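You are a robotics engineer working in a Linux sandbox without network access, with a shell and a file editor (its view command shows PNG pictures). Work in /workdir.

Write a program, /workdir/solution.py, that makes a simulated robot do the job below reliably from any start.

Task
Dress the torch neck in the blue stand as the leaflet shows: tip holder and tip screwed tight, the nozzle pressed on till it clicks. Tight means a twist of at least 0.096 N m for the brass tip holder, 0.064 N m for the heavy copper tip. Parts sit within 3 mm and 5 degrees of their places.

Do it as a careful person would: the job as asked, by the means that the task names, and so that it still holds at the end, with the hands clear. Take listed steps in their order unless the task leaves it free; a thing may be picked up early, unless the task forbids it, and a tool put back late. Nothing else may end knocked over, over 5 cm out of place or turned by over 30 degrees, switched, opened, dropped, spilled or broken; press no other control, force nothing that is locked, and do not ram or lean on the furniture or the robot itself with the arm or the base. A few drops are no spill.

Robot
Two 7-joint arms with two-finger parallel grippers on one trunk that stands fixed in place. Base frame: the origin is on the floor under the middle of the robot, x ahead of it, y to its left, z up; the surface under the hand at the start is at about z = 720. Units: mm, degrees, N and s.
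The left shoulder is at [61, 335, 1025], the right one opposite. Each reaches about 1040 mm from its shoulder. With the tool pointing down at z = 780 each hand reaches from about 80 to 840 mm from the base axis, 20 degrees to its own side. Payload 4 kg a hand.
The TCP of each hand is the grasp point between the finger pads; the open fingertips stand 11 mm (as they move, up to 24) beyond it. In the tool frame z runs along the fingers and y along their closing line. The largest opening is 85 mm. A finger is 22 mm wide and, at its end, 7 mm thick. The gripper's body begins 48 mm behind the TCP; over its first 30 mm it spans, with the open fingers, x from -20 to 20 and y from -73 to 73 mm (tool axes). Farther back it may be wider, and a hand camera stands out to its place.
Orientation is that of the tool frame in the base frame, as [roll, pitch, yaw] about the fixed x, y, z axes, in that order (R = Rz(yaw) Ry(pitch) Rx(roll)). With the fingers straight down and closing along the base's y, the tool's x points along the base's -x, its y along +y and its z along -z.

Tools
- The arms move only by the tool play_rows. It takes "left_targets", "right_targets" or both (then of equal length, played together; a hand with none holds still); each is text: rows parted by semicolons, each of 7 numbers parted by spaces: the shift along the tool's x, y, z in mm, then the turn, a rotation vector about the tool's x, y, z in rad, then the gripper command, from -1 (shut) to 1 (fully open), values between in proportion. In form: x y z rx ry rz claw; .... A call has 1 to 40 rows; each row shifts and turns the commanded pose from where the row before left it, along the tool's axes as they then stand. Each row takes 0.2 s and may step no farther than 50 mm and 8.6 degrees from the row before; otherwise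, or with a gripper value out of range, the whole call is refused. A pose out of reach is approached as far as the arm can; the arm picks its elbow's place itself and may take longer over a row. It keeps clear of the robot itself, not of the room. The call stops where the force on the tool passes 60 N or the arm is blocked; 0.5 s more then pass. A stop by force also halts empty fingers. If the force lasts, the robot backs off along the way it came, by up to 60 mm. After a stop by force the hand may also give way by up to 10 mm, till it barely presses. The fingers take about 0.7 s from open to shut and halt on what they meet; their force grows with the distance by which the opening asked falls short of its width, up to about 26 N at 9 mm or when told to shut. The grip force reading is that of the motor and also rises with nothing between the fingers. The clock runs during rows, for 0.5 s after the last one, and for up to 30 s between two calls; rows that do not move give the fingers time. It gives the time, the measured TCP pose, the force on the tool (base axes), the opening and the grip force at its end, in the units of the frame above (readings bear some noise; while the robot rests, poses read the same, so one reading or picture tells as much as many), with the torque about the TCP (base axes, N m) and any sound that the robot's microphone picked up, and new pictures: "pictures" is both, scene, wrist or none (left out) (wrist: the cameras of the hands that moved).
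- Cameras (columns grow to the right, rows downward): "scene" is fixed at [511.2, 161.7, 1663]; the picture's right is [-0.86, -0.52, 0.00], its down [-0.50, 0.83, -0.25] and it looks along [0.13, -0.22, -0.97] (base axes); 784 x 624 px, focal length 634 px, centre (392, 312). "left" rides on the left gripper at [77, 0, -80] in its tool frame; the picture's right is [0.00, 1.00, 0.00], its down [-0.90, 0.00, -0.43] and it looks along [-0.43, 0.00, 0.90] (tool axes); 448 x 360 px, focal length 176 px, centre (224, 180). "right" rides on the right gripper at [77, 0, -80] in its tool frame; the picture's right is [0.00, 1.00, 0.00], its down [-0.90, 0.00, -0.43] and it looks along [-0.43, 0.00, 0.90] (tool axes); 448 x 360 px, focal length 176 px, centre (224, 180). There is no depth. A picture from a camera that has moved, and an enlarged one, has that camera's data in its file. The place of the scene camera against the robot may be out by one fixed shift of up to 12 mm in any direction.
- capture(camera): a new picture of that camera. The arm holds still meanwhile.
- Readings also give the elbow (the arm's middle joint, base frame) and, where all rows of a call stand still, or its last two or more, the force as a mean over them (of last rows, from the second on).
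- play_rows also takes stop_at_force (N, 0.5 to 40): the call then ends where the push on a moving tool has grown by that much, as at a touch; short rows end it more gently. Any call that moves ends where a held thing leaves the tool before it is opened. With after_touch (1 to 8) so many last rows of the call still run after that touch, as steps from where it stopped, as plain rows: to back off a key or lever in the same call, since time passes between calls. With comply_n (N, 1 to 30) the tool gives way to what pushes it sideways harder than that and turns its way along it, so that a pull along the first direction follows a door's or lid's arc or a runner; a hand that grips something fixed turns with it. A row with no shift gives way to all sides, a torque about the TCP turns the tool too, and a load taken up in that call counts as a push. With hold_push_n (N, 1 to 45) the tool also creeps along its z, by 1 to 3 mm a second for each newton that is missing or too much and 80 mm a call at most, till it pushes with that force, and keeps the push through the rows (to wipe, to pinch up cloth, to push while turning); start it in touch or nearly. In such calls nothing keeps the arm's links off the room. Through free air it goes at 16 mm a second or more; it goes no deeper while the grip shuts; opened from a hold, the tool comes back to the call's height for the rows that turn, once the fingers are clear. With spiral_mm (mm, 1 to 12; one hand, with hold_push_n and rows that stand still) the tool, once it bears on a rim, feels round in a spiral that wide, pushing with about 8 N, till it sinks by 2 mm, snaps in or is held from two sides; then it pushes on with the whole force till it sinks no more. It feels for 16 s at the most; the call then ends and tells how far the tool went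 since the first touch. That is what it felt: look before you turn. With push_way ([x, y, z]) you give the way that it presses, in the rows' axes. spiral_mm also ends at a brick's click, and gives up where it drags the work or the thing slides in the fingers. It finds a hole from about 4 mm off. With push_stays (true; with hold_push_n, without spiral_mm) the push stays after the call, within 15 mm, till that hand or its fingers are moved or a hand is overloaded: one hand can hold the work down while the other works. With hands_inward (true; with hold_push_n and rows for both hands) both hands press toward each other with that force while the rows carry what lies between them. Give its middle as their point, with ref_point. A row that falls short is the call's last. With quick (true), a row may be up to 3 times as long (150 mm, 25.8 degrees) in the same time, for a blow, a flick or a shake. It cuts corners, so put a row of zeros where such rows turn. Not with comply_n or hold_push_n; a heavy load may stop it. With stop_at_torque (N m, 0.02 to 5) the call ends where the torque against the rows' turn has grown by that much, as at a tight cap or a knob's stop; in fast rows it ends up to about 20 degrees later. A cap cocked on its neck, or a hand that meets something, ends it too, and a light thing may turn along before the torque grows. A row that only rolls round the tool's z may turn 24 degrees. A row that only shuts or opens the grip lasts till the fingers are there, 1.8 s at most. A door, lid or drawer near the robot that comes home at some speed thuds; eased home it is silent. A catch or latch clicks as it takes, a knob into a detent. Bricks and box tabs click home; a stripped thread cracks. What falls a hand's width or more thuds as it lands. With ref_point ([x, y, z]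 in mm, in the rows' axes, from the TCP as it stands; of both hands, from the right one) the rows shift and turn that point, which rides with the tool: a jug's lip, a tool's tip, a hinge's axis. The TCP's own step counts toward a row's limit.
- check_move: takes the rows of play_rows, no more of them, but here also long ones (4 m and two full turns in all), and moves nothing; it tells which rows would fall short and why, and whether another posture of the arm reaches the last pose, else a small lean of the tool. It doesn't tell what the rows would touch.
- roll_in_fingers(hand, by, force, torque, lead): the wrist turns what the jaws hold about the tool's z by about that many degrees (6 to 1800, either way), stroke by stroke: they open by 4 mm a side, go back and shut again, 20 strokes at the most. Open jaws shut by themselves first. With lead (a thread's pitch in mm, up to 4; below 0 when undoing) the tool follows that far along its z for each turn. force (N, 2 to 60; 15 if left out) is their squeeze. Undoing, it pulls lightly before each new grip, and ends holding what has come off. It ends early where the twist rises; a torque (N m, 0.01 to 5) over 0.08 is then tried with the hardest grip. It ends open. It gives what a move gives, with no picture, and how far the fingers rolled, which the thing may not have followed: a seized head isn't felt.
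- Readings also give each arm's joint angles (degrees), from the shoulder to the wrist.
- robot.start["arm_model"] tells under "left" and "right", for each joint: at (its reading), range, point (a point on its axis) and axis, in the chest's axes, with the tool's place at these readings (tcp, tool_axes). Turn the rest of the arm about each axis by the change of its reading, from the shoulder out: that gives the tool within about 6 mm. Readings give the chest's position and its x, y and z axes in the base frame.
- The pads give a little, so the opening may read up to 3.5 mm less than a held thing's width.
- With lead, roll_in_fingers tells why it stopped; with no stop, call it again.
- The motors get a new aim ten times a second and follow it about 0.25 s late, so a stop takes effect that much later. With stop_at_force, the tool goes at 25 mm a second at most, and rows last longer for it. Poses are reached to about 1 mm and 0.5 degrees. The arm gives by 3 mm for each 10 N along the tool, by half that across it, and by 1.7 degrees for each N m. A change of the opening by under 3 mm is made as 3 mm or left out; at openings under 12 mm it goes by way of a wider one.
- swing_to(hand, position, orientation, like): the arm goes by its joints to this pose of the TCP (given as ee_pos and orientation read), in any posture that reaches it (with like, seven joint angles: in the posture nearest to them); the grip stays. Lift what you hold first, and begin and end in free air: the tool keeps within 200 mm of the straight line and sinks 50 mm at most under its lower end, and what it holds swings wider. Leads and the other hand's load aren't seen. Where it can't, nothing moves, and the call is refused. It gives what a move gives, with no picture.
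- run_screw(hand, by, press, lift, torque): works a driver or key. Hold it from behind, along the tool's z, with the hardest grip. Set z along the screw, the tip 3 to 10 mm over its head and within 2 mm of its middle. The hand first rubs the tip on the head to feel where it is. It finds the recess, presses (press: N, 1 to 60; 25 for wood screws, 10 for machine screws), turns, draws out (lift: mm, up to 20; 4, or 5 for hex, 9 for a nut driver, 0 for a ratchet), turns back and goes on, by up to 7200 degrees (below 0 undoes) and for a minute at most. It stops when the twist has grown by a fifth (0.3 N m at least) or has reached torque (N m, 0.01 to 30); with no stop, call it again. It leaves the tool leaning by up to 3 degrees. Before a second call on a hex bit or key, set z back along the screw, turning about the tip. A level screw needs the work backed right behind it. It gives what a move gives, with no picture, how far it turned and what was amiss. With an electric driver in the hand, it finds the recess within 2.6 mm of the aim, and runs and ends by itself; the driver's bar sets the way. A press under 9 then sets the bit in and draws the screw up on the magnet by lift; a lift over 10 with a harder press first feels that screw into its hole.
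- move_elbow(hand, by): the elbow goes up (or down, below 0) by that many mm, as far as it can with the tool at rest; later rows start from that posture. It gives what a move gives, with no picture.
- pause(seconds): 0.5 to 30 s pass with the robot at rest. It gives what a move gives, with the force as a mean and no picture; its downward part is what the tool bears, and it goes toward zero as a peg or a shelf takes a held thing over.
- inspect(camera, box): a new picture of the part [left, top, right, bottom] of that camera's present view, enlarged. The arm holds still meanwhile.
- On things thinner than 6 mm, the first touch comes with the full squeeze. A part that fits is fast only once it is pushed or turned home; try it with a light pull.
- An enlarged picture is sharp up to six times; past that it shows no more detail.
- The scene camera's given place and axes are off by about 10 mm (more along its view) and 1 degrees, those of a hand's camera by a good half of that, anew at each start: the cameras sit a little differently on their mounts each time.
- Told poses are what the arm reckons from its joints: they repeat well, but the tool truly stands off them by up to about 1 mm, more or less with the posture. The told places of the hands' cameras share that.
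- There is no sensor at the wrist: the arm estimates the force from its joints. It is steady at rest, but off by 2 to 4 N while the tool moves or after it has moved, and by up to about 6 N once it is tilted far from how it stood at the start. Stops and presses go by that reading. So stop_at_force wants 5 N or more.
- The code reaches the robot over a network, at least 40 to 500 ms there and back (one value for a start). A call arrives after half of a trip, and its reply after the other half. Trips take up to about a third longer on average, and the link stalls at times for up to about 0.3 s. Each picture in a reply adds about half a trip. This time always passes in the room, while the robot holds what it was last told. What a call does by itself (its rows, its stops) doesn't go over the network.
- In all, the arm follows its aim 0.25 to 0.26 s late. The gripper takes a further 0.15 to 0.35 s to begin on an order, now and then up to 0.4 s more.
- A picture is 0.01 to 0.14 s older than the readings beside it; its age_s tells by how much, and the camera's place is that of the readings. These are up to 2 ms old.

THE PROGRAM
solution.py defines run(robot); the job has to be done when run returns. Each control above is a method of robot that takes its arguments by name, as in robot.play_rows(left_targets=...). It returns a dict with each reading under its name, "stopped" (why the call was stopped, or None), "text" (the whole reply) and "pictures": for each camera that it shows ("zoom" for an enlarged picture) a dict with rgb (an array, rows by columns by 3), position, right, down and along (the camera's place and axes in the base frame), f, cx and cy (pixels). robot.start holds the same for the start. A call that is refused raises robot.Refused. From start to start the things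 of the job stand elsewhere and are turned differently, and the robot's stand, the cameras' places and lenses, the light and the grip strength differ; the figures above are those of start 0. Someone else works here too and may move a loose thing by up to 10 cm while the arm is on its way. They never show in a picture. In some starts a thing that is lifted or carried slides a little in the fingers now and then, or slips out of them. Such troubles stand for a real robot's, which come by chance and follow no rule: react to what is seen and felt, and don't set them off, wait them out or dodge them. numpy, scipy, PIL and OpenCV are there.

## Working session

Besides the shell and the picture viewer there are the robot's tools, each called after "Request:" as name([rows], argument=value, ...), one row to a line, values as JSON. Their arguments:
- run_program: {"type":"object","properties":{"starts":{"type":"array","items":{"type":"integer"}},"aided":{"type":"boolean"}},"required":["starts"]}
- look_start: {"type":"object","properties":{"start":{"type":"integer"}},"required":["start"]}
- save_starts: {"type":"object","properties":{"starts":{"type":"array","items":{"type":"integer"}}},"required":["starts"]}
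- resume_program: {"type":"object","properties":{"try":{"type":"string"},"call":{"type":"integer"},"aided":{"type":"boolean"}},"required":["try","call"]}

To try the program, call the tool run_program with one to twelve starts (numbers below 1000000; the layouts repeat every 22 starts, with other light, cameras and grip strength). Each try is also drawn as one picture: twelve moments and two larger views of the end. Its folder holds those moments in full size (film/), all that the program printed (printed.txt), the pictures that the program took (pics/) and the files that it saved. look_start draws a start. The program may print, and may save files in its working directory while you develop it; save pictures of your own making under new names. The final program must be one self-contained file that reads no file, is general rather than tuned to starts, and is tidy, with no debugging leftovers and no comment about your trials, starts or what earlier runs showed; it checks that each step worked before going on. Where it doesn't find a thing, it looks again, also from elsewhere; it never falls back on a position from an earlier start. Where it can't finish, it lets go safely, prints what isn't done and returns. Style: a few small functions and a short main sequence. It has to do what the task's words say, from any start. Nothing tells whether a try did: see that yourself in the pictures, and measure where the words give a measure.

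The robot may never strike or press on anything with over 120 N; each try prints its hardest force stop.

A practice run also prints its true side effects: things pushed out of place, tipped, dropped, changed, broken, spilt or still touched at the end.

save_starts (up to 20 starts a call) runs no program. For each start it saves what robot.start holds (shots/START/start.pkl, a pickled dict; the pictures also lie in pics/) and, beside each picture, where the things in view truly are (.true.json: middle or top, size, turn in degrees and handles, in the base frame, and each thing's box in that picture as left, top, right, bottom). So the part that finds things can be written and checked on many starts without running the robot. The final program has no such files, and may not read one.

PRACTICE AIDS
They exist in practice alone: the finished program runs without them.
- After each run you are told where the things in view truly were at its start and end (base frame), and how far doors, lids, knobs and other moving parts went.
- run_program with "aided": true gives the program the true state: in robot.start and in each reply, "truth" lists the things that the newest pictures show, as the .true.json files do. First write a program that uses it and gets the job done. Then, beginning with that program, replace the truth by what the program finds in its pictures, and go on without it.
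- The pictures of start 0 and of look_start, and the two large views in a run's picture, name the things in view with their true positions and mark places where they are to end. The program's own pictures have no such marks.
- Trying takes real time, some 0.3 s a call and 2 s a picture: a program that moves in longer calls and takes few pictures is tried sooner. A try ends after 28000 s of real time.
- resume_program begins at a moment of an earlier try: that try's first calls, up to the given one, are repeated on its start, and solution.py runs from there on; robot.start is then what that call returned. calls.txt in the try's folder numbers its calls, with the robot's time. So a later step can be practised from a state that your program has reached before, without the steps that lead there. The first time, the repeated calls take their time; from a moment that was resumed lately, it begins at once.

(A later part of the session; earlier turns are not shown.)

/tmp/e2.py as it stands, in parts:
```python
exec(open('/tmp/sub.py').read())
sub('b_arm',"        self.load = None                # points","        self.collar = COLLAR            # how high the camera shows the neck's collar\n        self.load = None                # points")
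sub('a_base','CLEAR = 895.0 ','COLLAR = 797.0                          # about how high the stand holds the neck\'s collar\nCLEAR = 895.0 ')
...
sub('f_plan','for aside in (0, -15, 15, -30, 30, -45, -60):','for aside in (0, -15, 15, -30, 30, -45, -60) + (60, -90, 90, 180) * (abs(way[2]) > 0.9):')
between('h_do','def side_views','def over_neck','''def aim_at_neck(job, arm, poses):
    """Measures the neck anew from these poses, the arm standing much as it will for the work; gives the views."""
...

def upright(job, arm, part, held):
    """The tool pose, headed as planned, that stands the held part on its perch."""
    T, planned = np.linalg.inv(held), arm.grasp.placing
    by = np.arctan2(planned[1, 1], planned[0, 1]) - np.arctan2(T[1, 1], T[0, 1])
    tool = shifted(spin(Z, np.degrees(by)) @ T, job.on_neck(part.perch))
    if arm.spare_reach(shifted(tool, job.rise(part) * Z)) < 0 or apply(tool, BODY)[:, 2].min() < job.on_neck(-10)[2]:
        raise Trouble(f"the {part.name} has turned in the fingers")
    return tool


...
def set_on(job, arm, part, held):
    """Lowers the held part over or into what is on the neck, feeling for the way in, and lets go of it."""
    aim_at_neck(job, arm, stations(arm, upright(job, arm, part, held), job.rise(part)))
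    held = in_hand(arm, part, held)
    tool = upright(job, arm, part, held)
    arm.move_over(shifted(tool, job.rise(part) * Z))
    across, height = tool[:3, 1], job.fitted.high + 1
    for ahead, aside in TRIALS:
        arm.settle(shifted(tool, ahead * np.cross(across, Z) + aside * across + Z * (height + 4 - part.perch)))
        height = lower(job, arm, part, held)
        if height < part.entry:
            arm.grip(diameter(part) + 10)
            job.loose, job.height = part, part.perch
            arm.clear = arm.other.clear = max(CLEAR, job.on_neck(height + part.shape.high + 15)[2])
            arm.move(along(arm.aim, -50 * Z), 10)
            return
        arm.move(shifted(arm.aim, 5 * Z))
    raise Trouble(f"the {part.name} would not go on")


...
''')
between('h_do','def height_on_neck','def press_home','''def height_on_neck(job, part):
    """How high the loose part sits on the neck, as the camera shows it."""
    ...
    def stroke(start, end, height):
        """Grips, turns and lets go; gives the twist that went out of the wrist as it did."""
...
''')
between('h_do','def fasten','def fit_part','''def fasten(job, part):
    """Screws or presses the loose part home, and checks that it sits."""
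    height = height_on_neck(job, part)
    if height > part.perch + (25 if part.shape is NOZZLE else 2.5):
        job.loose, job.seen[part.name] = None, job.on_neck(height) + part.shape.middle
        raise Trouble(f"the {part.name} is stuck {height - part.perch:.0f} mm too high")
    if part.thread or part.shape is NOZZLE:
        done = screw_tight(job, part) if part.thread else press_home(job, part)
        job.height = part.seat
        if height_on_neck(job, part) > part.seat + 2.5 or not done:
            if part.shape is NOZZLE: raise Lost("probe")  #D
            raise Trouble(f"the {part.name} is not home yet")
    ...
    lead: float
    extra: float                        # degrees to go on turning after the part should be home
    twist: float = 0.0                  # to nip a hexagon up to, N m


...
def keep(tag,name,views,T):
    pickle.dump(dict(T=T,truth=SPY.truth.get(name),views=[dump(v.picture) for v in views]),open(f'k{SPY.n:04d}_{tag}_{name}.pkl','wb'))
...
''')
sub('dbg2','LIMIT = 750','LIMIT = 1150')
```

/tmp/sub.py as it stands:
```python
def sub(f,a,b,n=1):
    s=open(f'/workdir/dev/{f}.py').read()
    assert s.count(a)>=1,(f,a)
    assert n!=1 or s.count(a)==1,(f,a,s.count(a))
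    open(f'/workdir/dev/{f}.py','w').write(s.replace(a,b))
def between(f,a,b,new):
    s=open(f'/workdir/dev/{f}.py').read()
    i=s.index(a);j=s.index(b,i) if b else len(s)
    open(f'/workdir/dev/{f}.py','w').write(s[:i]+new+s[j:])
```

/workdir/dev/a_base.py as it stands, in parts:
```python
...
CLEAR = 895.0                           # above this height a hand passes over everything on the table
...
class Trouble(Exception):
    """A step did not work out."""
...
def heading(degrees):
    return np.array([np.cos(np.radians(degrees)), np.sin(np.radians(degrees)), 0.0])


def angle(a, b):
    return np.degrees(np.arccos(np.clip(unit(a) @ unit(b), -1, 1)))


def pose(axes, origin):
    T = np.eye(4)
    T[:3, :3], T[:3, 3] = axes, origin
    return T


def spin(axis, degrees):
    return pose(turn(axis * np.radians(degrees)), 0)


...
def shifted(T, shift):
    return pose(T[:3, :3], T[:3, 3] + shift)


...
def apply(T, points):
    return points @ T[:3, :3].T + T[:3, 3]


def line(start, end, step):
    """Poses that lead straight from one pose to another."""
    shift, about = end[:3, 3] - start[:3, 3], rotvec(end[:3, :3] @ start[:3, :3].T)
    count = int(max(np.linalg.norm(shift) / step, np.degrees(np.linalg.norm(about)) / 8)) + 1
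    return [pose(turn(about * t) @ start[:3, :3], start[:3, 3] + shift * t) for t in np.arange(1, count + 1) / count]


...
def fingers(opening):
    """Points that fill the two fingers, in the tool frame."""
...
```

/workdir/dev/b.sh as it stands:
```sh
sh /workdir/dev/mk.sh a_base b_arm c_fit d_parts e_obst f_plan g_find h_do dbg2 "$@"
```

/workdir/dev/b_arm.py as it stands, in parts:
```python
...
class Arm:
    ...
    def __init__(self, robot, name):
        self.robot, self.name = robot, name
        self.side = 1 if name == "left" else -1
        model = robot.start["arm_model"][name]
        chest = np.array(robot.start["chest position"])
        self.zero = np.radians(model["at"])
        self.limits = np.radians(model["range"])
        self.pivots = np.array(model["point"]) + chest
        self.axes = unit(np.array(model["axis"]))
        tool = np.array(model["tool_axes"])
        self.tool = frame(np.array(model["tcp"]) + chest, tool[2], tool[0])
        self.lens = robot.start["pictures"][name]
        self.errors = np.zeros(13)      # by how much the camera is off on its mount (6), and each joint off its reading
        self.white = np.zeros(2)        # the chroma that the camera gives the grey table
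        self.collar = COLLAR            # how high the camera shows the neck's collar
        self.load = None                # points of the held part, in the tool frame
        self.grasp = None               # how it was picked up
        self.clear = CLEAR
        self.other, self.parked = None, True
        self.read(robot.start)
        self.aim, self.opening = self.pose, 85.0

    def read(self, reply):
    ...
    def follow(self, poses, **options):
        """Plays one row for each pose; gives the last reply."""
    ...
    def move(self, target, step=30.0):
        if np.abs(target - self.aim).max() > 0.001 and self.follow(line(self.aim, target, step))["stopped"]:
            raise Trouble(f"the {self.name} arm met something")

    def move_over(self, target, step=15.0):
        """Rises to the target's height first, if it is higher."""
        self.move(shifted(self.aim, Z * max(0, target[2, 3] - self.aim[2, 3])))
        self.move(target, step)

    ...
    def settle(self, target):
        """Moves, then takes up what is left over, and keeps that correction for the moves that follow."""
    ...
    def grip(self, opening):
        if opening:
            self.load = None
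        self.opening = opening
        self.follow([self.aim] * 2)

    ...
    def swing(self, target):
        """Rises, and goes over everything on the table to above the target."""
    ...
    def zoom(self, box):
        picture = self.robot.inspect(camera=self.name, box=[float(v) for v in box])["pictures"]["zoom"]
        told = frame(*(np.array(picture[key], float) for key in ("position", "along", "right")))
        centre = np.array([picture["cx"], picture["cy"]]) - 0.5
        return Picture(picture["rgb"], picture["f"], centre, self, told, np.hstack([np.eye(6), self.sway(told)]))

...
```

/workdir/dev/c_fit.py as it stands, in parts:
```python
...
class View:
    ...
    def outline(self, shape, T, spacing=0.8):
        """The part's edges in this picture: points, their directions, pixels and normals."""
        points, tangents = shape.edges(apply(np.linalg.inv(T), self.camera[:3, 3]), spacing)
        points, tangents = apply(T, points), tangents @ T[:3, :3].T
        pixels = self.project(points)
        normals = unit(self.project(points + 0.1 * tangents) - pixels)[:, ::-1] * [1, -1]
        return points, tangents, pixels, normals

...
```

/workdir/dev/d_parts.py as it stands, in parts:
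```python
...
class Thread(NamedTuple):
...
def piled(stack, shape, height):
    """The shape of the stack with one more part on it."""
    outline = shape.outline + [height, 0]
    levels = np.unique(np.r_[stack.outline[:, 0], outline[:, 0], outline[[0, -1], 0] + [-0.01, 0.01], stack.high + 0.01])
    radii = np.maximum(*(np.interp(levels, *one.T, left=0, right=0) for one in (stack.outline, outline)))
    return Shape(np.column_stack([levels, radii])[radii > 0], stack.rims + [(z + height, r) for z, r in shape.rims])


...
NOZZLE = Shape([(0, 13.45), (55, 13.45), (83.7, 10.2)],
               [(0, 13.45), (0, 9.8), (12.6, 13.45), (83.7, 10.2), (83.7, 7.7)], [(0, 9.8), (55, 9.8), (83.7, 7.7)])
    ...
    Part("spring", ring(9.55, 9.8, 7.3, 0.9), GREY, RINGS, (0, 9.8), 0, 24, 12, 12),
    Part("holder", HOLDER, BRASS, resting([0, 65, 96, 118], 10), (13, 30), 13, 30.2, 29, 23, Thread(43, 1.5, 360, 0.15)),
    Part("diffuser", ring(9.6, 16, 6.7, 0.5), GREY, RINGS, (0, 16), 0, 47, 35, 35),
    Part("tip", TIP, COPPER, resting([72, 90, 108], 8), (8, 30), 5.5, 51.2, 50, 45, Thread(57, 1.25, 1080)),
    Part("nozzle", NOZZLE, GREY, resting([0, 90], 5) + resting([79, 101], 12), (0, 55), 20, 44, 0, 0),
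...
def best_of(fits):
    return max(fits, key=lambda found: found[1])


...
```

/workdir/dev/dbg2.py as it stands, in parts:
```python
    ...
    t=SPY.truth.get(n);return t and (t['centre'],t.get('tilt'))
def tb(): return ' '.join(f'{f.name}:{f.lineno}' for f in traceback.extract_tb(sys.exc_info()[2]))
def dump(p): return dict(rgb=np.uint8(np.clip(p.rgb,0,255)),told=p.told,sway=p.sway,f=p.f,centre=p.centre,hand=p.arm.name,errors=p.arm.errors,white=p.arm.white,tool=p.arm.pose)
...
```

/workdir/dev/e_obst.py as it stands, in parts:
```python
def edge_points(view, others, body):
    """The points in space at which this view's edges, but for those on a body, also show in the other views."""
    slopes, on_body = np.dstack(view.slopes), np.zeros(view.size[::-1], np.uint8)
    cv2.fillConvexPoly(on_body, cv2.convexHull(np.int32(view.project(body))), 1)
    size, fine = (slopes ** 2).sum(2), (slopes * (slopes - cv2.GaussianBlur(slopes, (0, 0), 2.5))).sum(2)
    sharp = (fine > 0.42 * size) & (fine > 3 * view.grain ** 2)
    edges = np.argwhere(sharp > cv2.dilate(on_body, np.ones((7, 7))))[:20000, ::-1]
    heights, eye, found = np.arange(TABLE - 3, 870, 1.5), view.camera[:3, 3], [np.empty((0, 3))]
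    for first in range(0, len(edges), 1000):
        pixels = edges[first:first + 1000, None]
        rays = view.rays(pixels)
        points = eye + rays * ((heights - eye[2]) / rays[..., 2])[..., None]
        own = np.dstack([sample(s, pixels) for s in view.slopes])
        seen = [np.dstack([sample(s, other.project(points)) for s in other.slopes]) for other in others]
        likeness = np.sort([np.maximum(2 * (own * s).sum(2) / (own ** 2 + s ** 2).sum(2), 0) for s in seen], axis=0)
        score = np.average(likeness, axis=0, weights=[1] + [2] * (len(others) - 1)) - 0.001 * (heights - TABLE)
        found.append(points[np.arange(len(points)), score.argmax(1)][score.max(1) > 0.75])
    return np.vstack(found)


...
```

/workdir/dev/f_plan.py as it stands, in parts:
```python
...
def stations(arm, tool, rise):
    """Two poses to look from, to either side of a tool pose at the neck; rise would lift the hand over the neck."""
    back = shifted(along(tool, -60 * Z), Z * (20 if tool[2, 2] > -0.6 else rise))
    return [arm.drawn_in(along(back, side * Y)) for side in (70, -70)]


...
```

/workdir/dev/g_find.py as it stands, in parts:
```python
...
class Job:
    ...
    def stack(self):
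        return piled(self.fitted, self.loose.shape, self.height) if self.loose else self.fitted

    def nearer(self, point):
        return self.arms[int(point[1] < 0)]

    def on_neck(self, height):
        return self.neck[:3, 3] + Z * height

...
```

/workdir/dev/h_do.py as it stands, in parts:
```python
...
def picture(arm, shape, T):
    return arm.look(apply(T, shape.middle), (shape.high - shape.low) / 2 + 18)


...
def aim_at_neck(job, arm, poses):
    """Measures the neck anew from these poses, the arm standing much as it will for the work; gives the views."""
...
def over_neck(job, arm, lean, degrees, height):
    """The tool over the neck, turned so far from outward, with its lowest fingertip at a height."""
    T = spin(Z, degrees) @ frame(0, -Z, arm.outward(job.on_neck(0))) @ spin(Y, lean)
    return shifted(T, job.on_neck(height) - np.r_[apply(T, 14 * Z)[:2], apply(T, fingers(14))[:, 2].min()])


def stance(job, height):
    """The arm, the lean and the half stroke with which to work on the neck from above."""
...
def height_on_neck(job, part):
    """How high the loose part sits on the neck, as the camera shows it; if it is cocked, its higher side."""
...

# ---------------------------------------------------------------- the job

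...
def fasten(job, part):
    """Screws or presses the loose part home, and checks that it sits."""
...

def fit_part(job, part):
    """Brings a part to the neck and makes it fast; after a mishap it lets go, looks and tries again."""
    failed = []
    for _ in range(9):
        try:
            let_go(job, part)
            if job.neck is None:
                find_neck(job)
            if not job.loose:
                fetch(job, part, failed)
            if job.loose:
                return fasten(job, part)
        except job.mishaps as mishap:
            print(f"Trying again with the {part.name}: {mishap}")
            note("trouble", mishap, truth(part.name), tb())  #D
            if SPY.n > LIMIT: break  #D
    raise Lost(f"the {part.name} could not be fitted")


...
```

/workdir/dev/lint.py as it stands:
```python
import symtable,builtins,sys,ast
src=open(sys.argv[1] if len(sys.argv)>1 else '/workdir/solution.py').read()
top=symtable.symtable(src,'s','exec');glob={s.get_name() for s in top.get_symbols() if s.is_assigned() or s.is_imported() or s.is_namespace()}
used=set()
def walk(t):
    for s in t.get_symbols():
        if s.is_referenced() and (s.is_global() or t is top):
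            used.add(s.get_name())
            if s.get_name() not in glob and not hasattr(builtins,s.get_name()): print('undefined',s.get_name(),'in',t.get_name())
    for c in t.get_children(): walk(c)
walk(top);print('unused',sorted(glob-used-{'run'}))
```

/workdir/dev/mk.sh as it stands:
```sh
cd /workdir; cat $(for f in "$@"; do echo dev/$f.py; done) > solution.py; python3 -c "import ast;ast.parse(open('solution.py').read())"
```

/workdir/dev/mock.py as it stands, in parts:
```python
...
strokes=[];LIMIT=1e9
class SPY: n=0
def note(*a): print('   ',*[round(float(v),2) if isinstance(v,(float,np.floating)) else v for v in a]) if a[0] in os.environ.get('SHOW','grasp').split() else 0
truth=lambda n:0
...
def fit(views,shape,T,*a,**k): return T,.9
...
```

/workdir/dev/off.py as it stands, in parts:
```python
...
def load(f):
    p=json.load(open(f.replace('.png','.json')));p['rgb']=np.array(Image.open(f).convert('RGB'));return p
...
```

View /tmp/a.png

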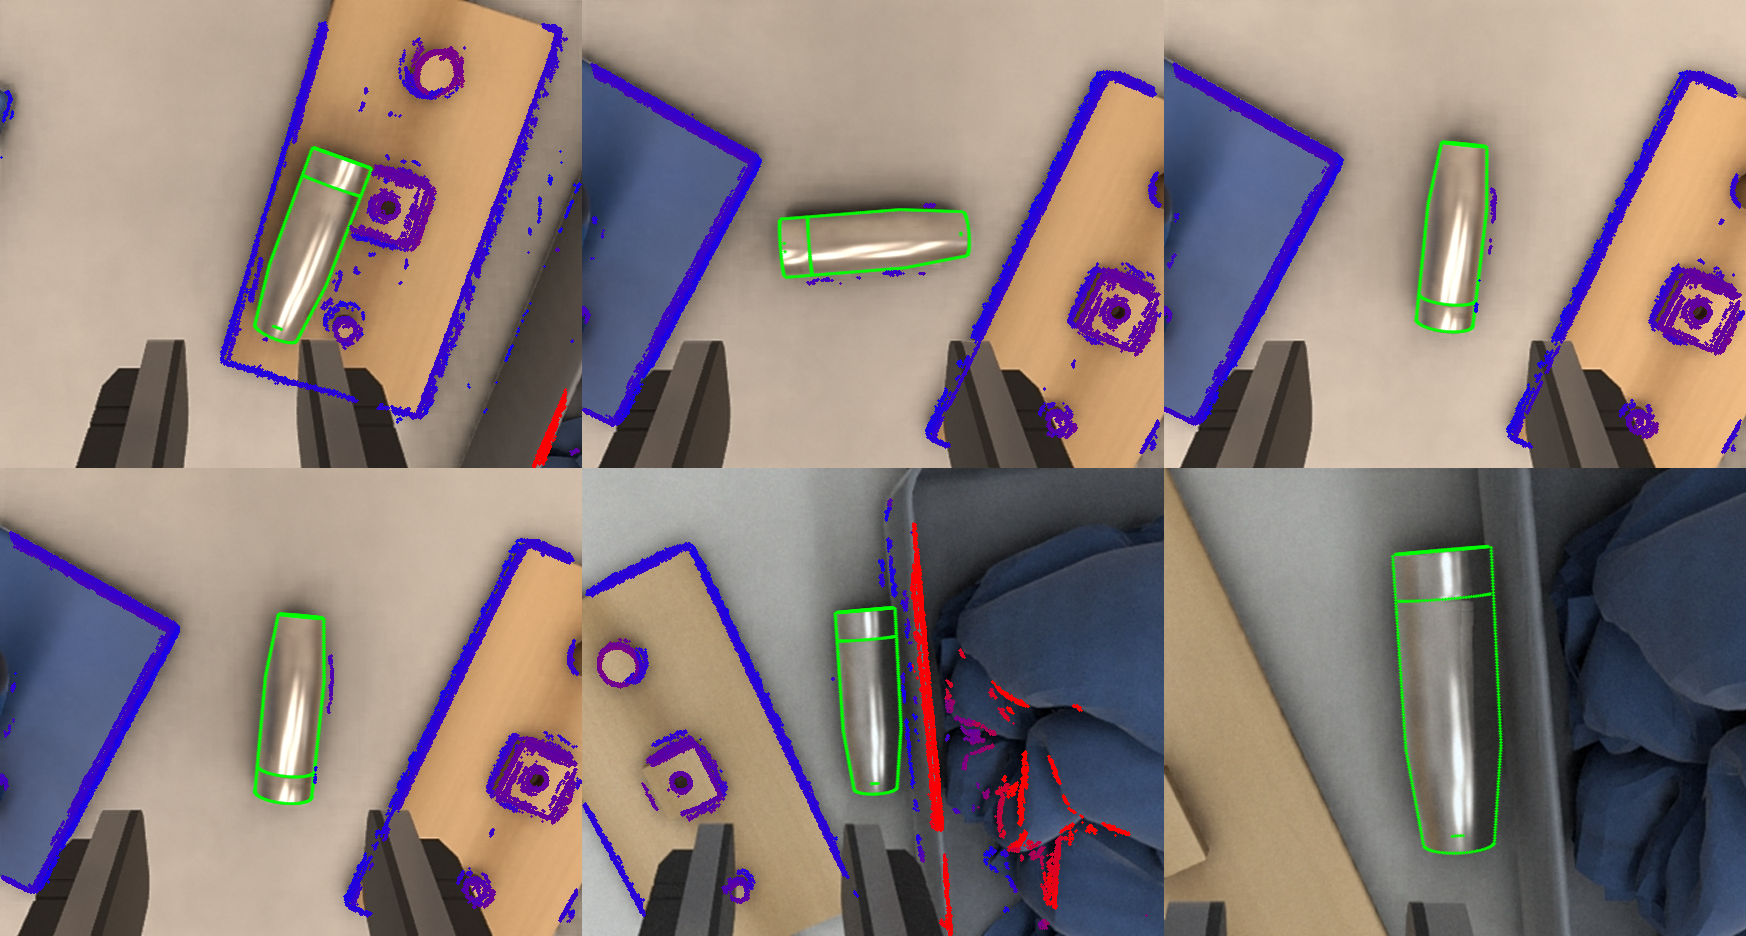

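```bash
cd /workdir/dev; python3 - <<'E'
s=open('/tmp/e.py').read()
i=s.index("sub('e_obst','range(440")
j=s.index("sub('h_do','''    T, quality = fit(views, job.stack, guess")
open('/tmp/e2.py','w').write("exec(open('/tmp/sub.py').read())\n"+s[i:j].replace("sub('e_obst','range(440","sub('d_parts','range(440"))
E
grep -n "range(440" *.py | head -3; python3 /tmp/e2.py; cat > /tmp/e.py <<'E'
exec(open('/tmp/sub.py').read())
sub('e_obst','np.ones((7, 7))','np.ones((11, 11))')
sub('g_find','''    def nearer(self''','''    def stacks(self):
        """What the neck may look like: the loose part may have sunk or come off."""
        heights = {self.height, self.loose.perch, self.loose.seat} if self.loose else ()
        return [self.fitted] + [piled(self.fitted, self.loose.shape, height) for height in heights]

    def nearer(self''')
between('h_do','def aim_at_neck(','def upright(','''def sitting(job, views, neck):
    """The pose of the loose part on the neck, straight or cocked, and how well the views show it."""
    part, shape = job.loose, job.loose.shape
    turns = [spin(Z, by) for by in (0, 20, 40)] if shape.hexagon else [np.eye(4)]
    turns += [spin(heading(way), 170 / shape.high) for way in range(0, 360, 60) if not part.thread]
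    heights = np.arange(part.seat, min(job.fitted.high, part.entry + 12) + 3, 3)
    return best_of(fit(views, shape, shifted(neck @ T, Z * height), slack=(1, 1, 3), tilt=(0.03,) * 3)
                   for height in heights for T in turns)


def measure_neck(job, arm, poses):
    """Measures the neck and the loose part on it anew from these poses, the arm standing much as it will for the work."""
    arm.swing(poses[0])
    views, part = [], job.loose
    for T in poses:
        arm.move(T)
        views.append(picture(arm, job.stack, job.neck))
    guess, slack = pose(np.eye(3), np.r_[job.neck[:2, 3], arm.collar]), (3, 3, 0.01 if part else 1)
    T, quality = best_of(fit(views, stack, guess, 5, slack, (0.001,) * 3) for stack in job.stacks())
    job.neck = pose(np.eye(3), T[:3, 3])
    note("neck", arm.name, T[:3, 3], quality)  #D
    keep("neck", "", views, T)  #D
    T, likeness = sitting(job, views, job.neck) if part else (None, 0)
    if part: note("sits", part.name, T[:3, 3] - job.neck[:3, 3], angle(T[:3, 2], Z), likeness, truth(part.name))  #D
    if quality < 0.37 and likeness < 0.58:
        job.neck, job.stale = None, True
        raise Trouble("the neck is not where it was")
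    if part and likeness < 0.44:
        job.loose, job.stale = None, True
        raise Trouble(f"the {part.name} is not on the neck")
    if part:
        job.height = T[2, 3] + 10 * np.hypot(*T[2, :2]) - job.neck[2, 3]
        if job.height > (part.entry if part.shape is NOZZLE else part.perch + 2.5):
            job.loose, job.seen[part.name] = None, apply(T, part.shape.middle)
            raise Trouble(f"the {part.name} is stuck {job.height - part.perch:.0f} mm too high")


''')
sub('h_do','    aim_at_neck(job, arm, stations(arm, upright','    measure_neck(job, arm, stations(arm, upright')
between('h_do','def height_on_neck(','# ---------------------------------------------------------------- the job','''def stroke(job, arm, lean, height, start, end, pace=8):
    """Grips the loose part, turns it by pace degrees a row and lets go; gives the twist that then left the wrist."""
    def sweep(start, end, pace):
        turns = np.linspace(start, end, int(abs(start - end) / pace) + 2)[1:]
        poses = [over_neck(job, arm, lean, by, height + job.loose.thread.lead * by / 360) for by in turns]
        if arm.follow(poses, quick=pace > 8)["stopped"]:
            raise Trouble(f"the {arm.name} arm met something")
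        arm.turned = end

    opening = arm.opening
    sweep(arm.turned, start, 8)
    arm.settle(arm.aim)
    arm.grip(0)
    if arm.width < 8:
        raise Trouble(f"the fingers missed the {job.loose.name}")
    f0 = arm.force  #D
    sweep(start, end, pace)
    w, f1 = arm.width, arm.force  #D
    twist = arm.twist
    arm.grip(opening)
    strokes.append(f"{twist - arm.twist:.2f}/{w:.1f}/{np.linalg.norm(f0[:2]):.0f}/{np.linalg.norm(f1[:2]):.0f}" + turn_of(job, arm))  #D
    return twist - arm.twist


def screw_tight(job, part):
    """Runs the part home by its round body until the pads slip on it, then nips up a hexagon; tells whether it is tight."""
    thread = part.thread
    arm, lean, half = stance(job, thread.height)
    measure_neck(job, arm, stations(arm, over_neck(job, arm, lean, 0, thread.height), 40))
    arm.grip(2 * part.shape.outline[:, 1].max() + 11)
    arm.move_over(over_neck(job, arm, lean, 0, thread.height + 45))
    arm.settle(over_neck(job, arm, lean, 0, thread.height))
    arm.turned = 0
    for _ in range(int(((job.height - part.seat) / thread.lead + thread.extra) * 180 / half)):
        stroke(job, arm, lean, thread.height, half, -half)
    note("run", part.name, arm.name, lean, half, " ".join(strokes)); strokes.clear()  #D
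    if part.shape.hexagon:
        starts = (30 - 5 * nip % 60 for nip in range(36))
        tight = any(stroke(job, arm, lean, part.seat + 2.5, start, start - 5) > 0.2 for start in starts)
    else:
        tight = np.mean([stroke(job, arm, lean, thread.height, half, -half, 20) for _ in range(5)]) > 0.03
    note("nipped", tight, " ".join(strokes)); strokes.clear()  #D
    arm.move(shifted(arm.aim, 50 * Z), 10)
    return tight


def press_home(job, part):
    """Presses on the nozzle's rim with the fingertips; tells whether it has clicked in."""
    top = job.height + part.shape.high
    arm, lean, _ = stance(job, top)
    measure_neck(job, arm, stations(arm, over_neck(job, arm, lean, 0, top), 30))
    tool = over_neck(job, arm, lean, 0, top)
    tips = apply(tool, fingers(12))
    tool = shifted(tool, job.on_neck(job.height + part.shape.high) - tips[tips[:, 2] < tips[:, 2].min() + 0.3].mean(0))
    arm.grip(12)
    arm.move_over(shifted(tool, 30 * Z))
    arm.settle(shifted(tool, 8 * Z))
    rest, clicked = arm.force[2], False
    while arm.force[2] - rest < (20 if clicked else 30) and arm.aim[2, 3] > tool[2, 3] - job.height - 26:
        clicked |= "snap" in arm.follow([shifted(arm.aim, -2 * Z)])["text"]
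        strokes.append(f"{arm.pose[2, 3] - tool[2, 3] + job.height:.1f}/{arm.force[2] - rest:.0f}/{np.linalg.norm(arm.force[:2]):.0f}")  #D
    note("pressed", arm.name, lean, clicked, " ".join(strokes)); strokes.clear()  #D
    arm.follow(line(arm.aim, shifted(tool, 8 * Z), 5))
    arm.move(shifted(tool, 30 * Z))
    return clicked or job.height < part.seat + 1.5


''')
between('h_do','def fasten(','def fit_part(','''def fasten(job, part):
    """Screws or presses the loose part home, and checks that it sits."""
    done = screw_tight(job, part) if part.thread else press_home(job, part) if part.shape is NOZZLE else True
    arm = next((arm for arm in job.arms if not arm.parked), job.arms[0])
    measure_neck(job, arm, stations(arm, over_neck(job, arm, 15, 0, job.stack.high), 10))
    if not done or job.height > part.seat + 2.5:
        raise Trouble(f"the {part.name} is not home yet")
    job.fitted, job.loose = piled(job.fitted, part.shape, part.seat), None


''')
sub('h_do','job.loose, job.height = part, part.perch','job.loose, job.height = part, max(height, part.perch)')
sub('d_parts','''    extra: float                        # degrees to go on turning after the part should be home
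    twist: float = 0.0                  # to nip a hexagon up to, N m
''','''    extra: float                        # turns to go on for after the part should be home
''')
sub('d_parts','Thread(43, 1.5, 360, 0.15)','Thread(43, 1.5, 1.6)')
sub('d_parts','Thread(57, 1.25, 1080)','Thread(57, 1.25, 2.2)')
sub('b_arm','''        self.clear = CLEAR
''','''        self.turned = 0.0               # how far the hand stands turned on a thread
        self.clear = CLEAR
''')
sub('dbg2','def tb():','''def turn_of(job,arm):
    if job.loose.name!='tip' or not SPY.truth: return ''
    tw=arm.twist;arm.zoom([150,100,300,220]);t=SPY.truth.get('tip');return '@%s'%t.get('turn',t.get('yaw'))
def tb():''')
sub('dbg2','LIMIT = 1150','LIMIT = 1700')
E
python3 /tmp/e.py; python3 -c "
import pickle,glob
print(pickle.load(open(glob.glob('/workdir/runs/029_start0/k*_pick_tip.pkl')[0],'rb'))['truth'])"; sh b.sh; python3 lint.py; cat mock.py
```

```text
d_parts.py:95:    for x in range(440, 960, 80):
{'name': 'heavy copper tip', 'centre': [519.0, -343.0, 726.0], 'size': [12.0, 12.0, 38.0], 'yaw': -24.0, 'tilt': 90, 'foot_top_z': [720.0, 732.0]}
unused []
import os;os.environ['MODS']='a_base b_arm c_fit d_parts e_obst f_plan g_find h_do'
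exec(open('/workdir/dev/off.py').read())
strokes=[];LIMIT=1e9
class SPY: n=0
def note(*a): print('   ',*[round(float(v),2) if isinstance(v,(float,np.floating)) else v for v in a]) if a[0] in os.environ.get('SHOW','grasp').split() else 0
truth=lambda n:0
import traceback
tb=lambda:' '.join(f'{f.name}:{f.lineno}' for f in traceback.extract_tb(sys.exc_info()[2]))
class Mock:
    class Refused(Exception): pass
    def __init__(s,k):
        s.start=pickle.load(open(f'/workdir/shots/{k}/start.pkl','rb'));s.A=arms_of(k);s.w={'left':85,'right':85};s.t=0;s.n=0;s.width=20;s.floor=None
        for a in s.A.values(): a.joints=a.solve(frame(np.array([480,400*a.side,1000.]),-Z,X));a.pose=a.forward(a.joints)[0]
        s.start={**s.start,**s.reply()}
    def reply(s,stopped=None):
        s.n+=1;r=dict(stopped=stopped,text='click',time=s.t)
        for n,a in s.A.items():
            r.update({n+'_ee_pos':a.pose[:3,3],n+'_orientation':euler(a.pose),n+'_joint angles':np.degrees(a.joints),n+'_force':[0,0,0],n+'_ft_torque':[0,0,.2*(s.w[n]<22)],n+'_width':s.w[n]})
        return r
    def play_rows(s,left_targets=None,right_targets=None,**k):
        n='left' if left_targets else 'right';a=s.A[n];rows=[np.array(r.split(),float) for r in (left_targets or right_targets).split(';')]
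        assert len(rows)<=40
        for r in rows:
            assert np.linalg.norm(r[:3])<=50 and np.degrees(np.linalg.norm(r[3:6]))<=8.6,r
            a.pose=nudged(a.pose,r[:6]);s.t+=.2
            j=a.descend(a.pose,a.joints)
            if j is None: print('      !! unreachable',n,a.pose[:3,3],round(a.spare_reach(a.pose)),np.degrees(a.joints).round(),' '.join(f.name for f in traceback.extract_stack()[-6:-1]))
            else: a.joints=j
        s.w[n]=(r[6]+1)*42.5 or s.width;s.t+=.7
        return s.reply()
    def swing_to(s,hand,position,orientation,like):
        a=s.A[hand];a.pose=pose(Rotation.from_euler('xyz',orientation,degrees=True).as_matrix(),position);a.joints=np.radians(like);s.t+=3;return s.reply()
    def pause(s,seconds): s.t+=seconds;return s.reply()
    def inspect(s,camera,box):
        C=s.A[camera].pose@CAMERA;s.t+=.4
        return dict(pictures=dict(zoom=dict(rgb=np.zeros((8,8,3),np.uint8)+100,position=C[:3,3],along=C[:3,2],right=C[:3,0],f=800,cx=4,cy=4)))
def fit(views,shape,T,*a,**k): return T,.9
POSES=pickle.load(open('/workdir/dev/poses.pkl','rb'))
def dry(k,neck=None):
    rb=Mock(k);job=Job(rb)
    stud=pickle.load(open(f'/workdir/dev/mounts{k}.pkl','rb'))['left'][1];stud=stud[:3,3] if stud.ndim==2 else stud
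    job.neck=pose(np.eye(3),stud if neck is None else neck);print('start',k,job.neck[:3,3])
    G=globals();G['free_spot']=lambda job,arm:np.array([600,120*arm.side,720.])
    def find_part(job,part):
        T=POSES[k][part.name]
        if part.name in job.seen:
            a=next(a for a in job.arms if not a.parked);T=along(a.aim,25*Z)@np.linalg.inv(a.grasp.tool)@a.grasp.part;T=shifted(T,5*Z)
            return T,cKDTree([0*Z])
        f=f'/tmp/rel{k}{part.name}.npy'
        return T,obstacles(np.load(f),part.shape,T) if os.path.exists(f) else cKDTree([0*Z])
    G['find_part']=find_part
    G.setdefault('pu',pick_up)
    def pick(part,grasp): rb.width=grasp.width;return pu(part,grasp)
    G['pick_up']=pick
    real=height_on_neck
    def hon(job,part):
        h=job.height;real(job,part);job.height=h;return h
    G['height_on_neck']=hon
    try:
        for part in PARTS: print('  ',part.name);fit_part(job,part)
    except Lost as e: print(e)
    G['height_on_neck']=real
    print('calls',rb.n,'time',round(rb.t))
if __name__=='__main__':
    for k in sys.argv[1:]: dry(int(k))
```

```bash
cd /workdir; ls dev; wc -l dev/*.py solution.py; cat dev/b.sh; cat dev/dry.sh
```

```text
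a_base.py
b.sh
b_arm.py
c_fit.py
d_parts.py
dbg.py
dbg2.py
dry.sh
e_obst.py
f_plan.py
g_find.py
h_do.py
last.sh
lint.py
mk.sh
mock.py
mont.py
mounts0.pkl
mounts1.pkl
mounts10.pkl
mounts11.pkl
mounts2.pkl
mounts3.pkl
mounts4.pkl
mounts5.pkl
mounts6.pkl
mounts7.pkl
mounts8.pkl
mounts9.pkl
off.py
old25
old26
old29
ov.py
poses.pkl
t1.py
t2.py
t3.py
t4.py
t5.py
t6.py
x0.py
   120 dev/a_base.py
   245 dev/b_arm.py
   210 dev/c_fit.py
   105 dev/d_parts.py
    20 dev/dbg.py
    56 dev/dbg2.py
    37 dev/e_obst.py
   114 dev/f_plan.py
   183 dev/g_find.py
   351 dev/h_do.py
    11 dev/lint.py
    65 dev/mock.py
    12 dev/mont.py
    40 dev/off.py
    15 dev/ov.py
    43 dev/t1.py
    28 dev/t2.py
    41 dev/t3.py
    34 dev/t4.py
    47 dev/t5.py
    22 dev/t6.py
    21 dev/x0.py
  1421 solution.py
  3241 total
sh /workdir/dev/mk.sh a_base b_arm c_fit d_parts e_obst f_plan g_find h_do dbg2 "$@"
cd /workdir; (python3 dev/mock.py 0 1 2 3 4 5 > /tmp/m1.txt 2>&1 &  python3 dev/mock.py 6 7 8 9 10 11 > /tmp/m2.txt 2>&1; wait); cat /tmp/m1.txt /tmp/m2.txt | cut -c1-150 | uniq | awk '/unreach/{c++; if(c>1) next} !/unreach/{c=0} {printf "%s%s", (/^start/||/unreach/||/Try/||/Trace/)?"\n":"", $0}' | tr -s ' ' | sed "s/grasp //g; s/[(),']//g" | cut -c1-400
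```

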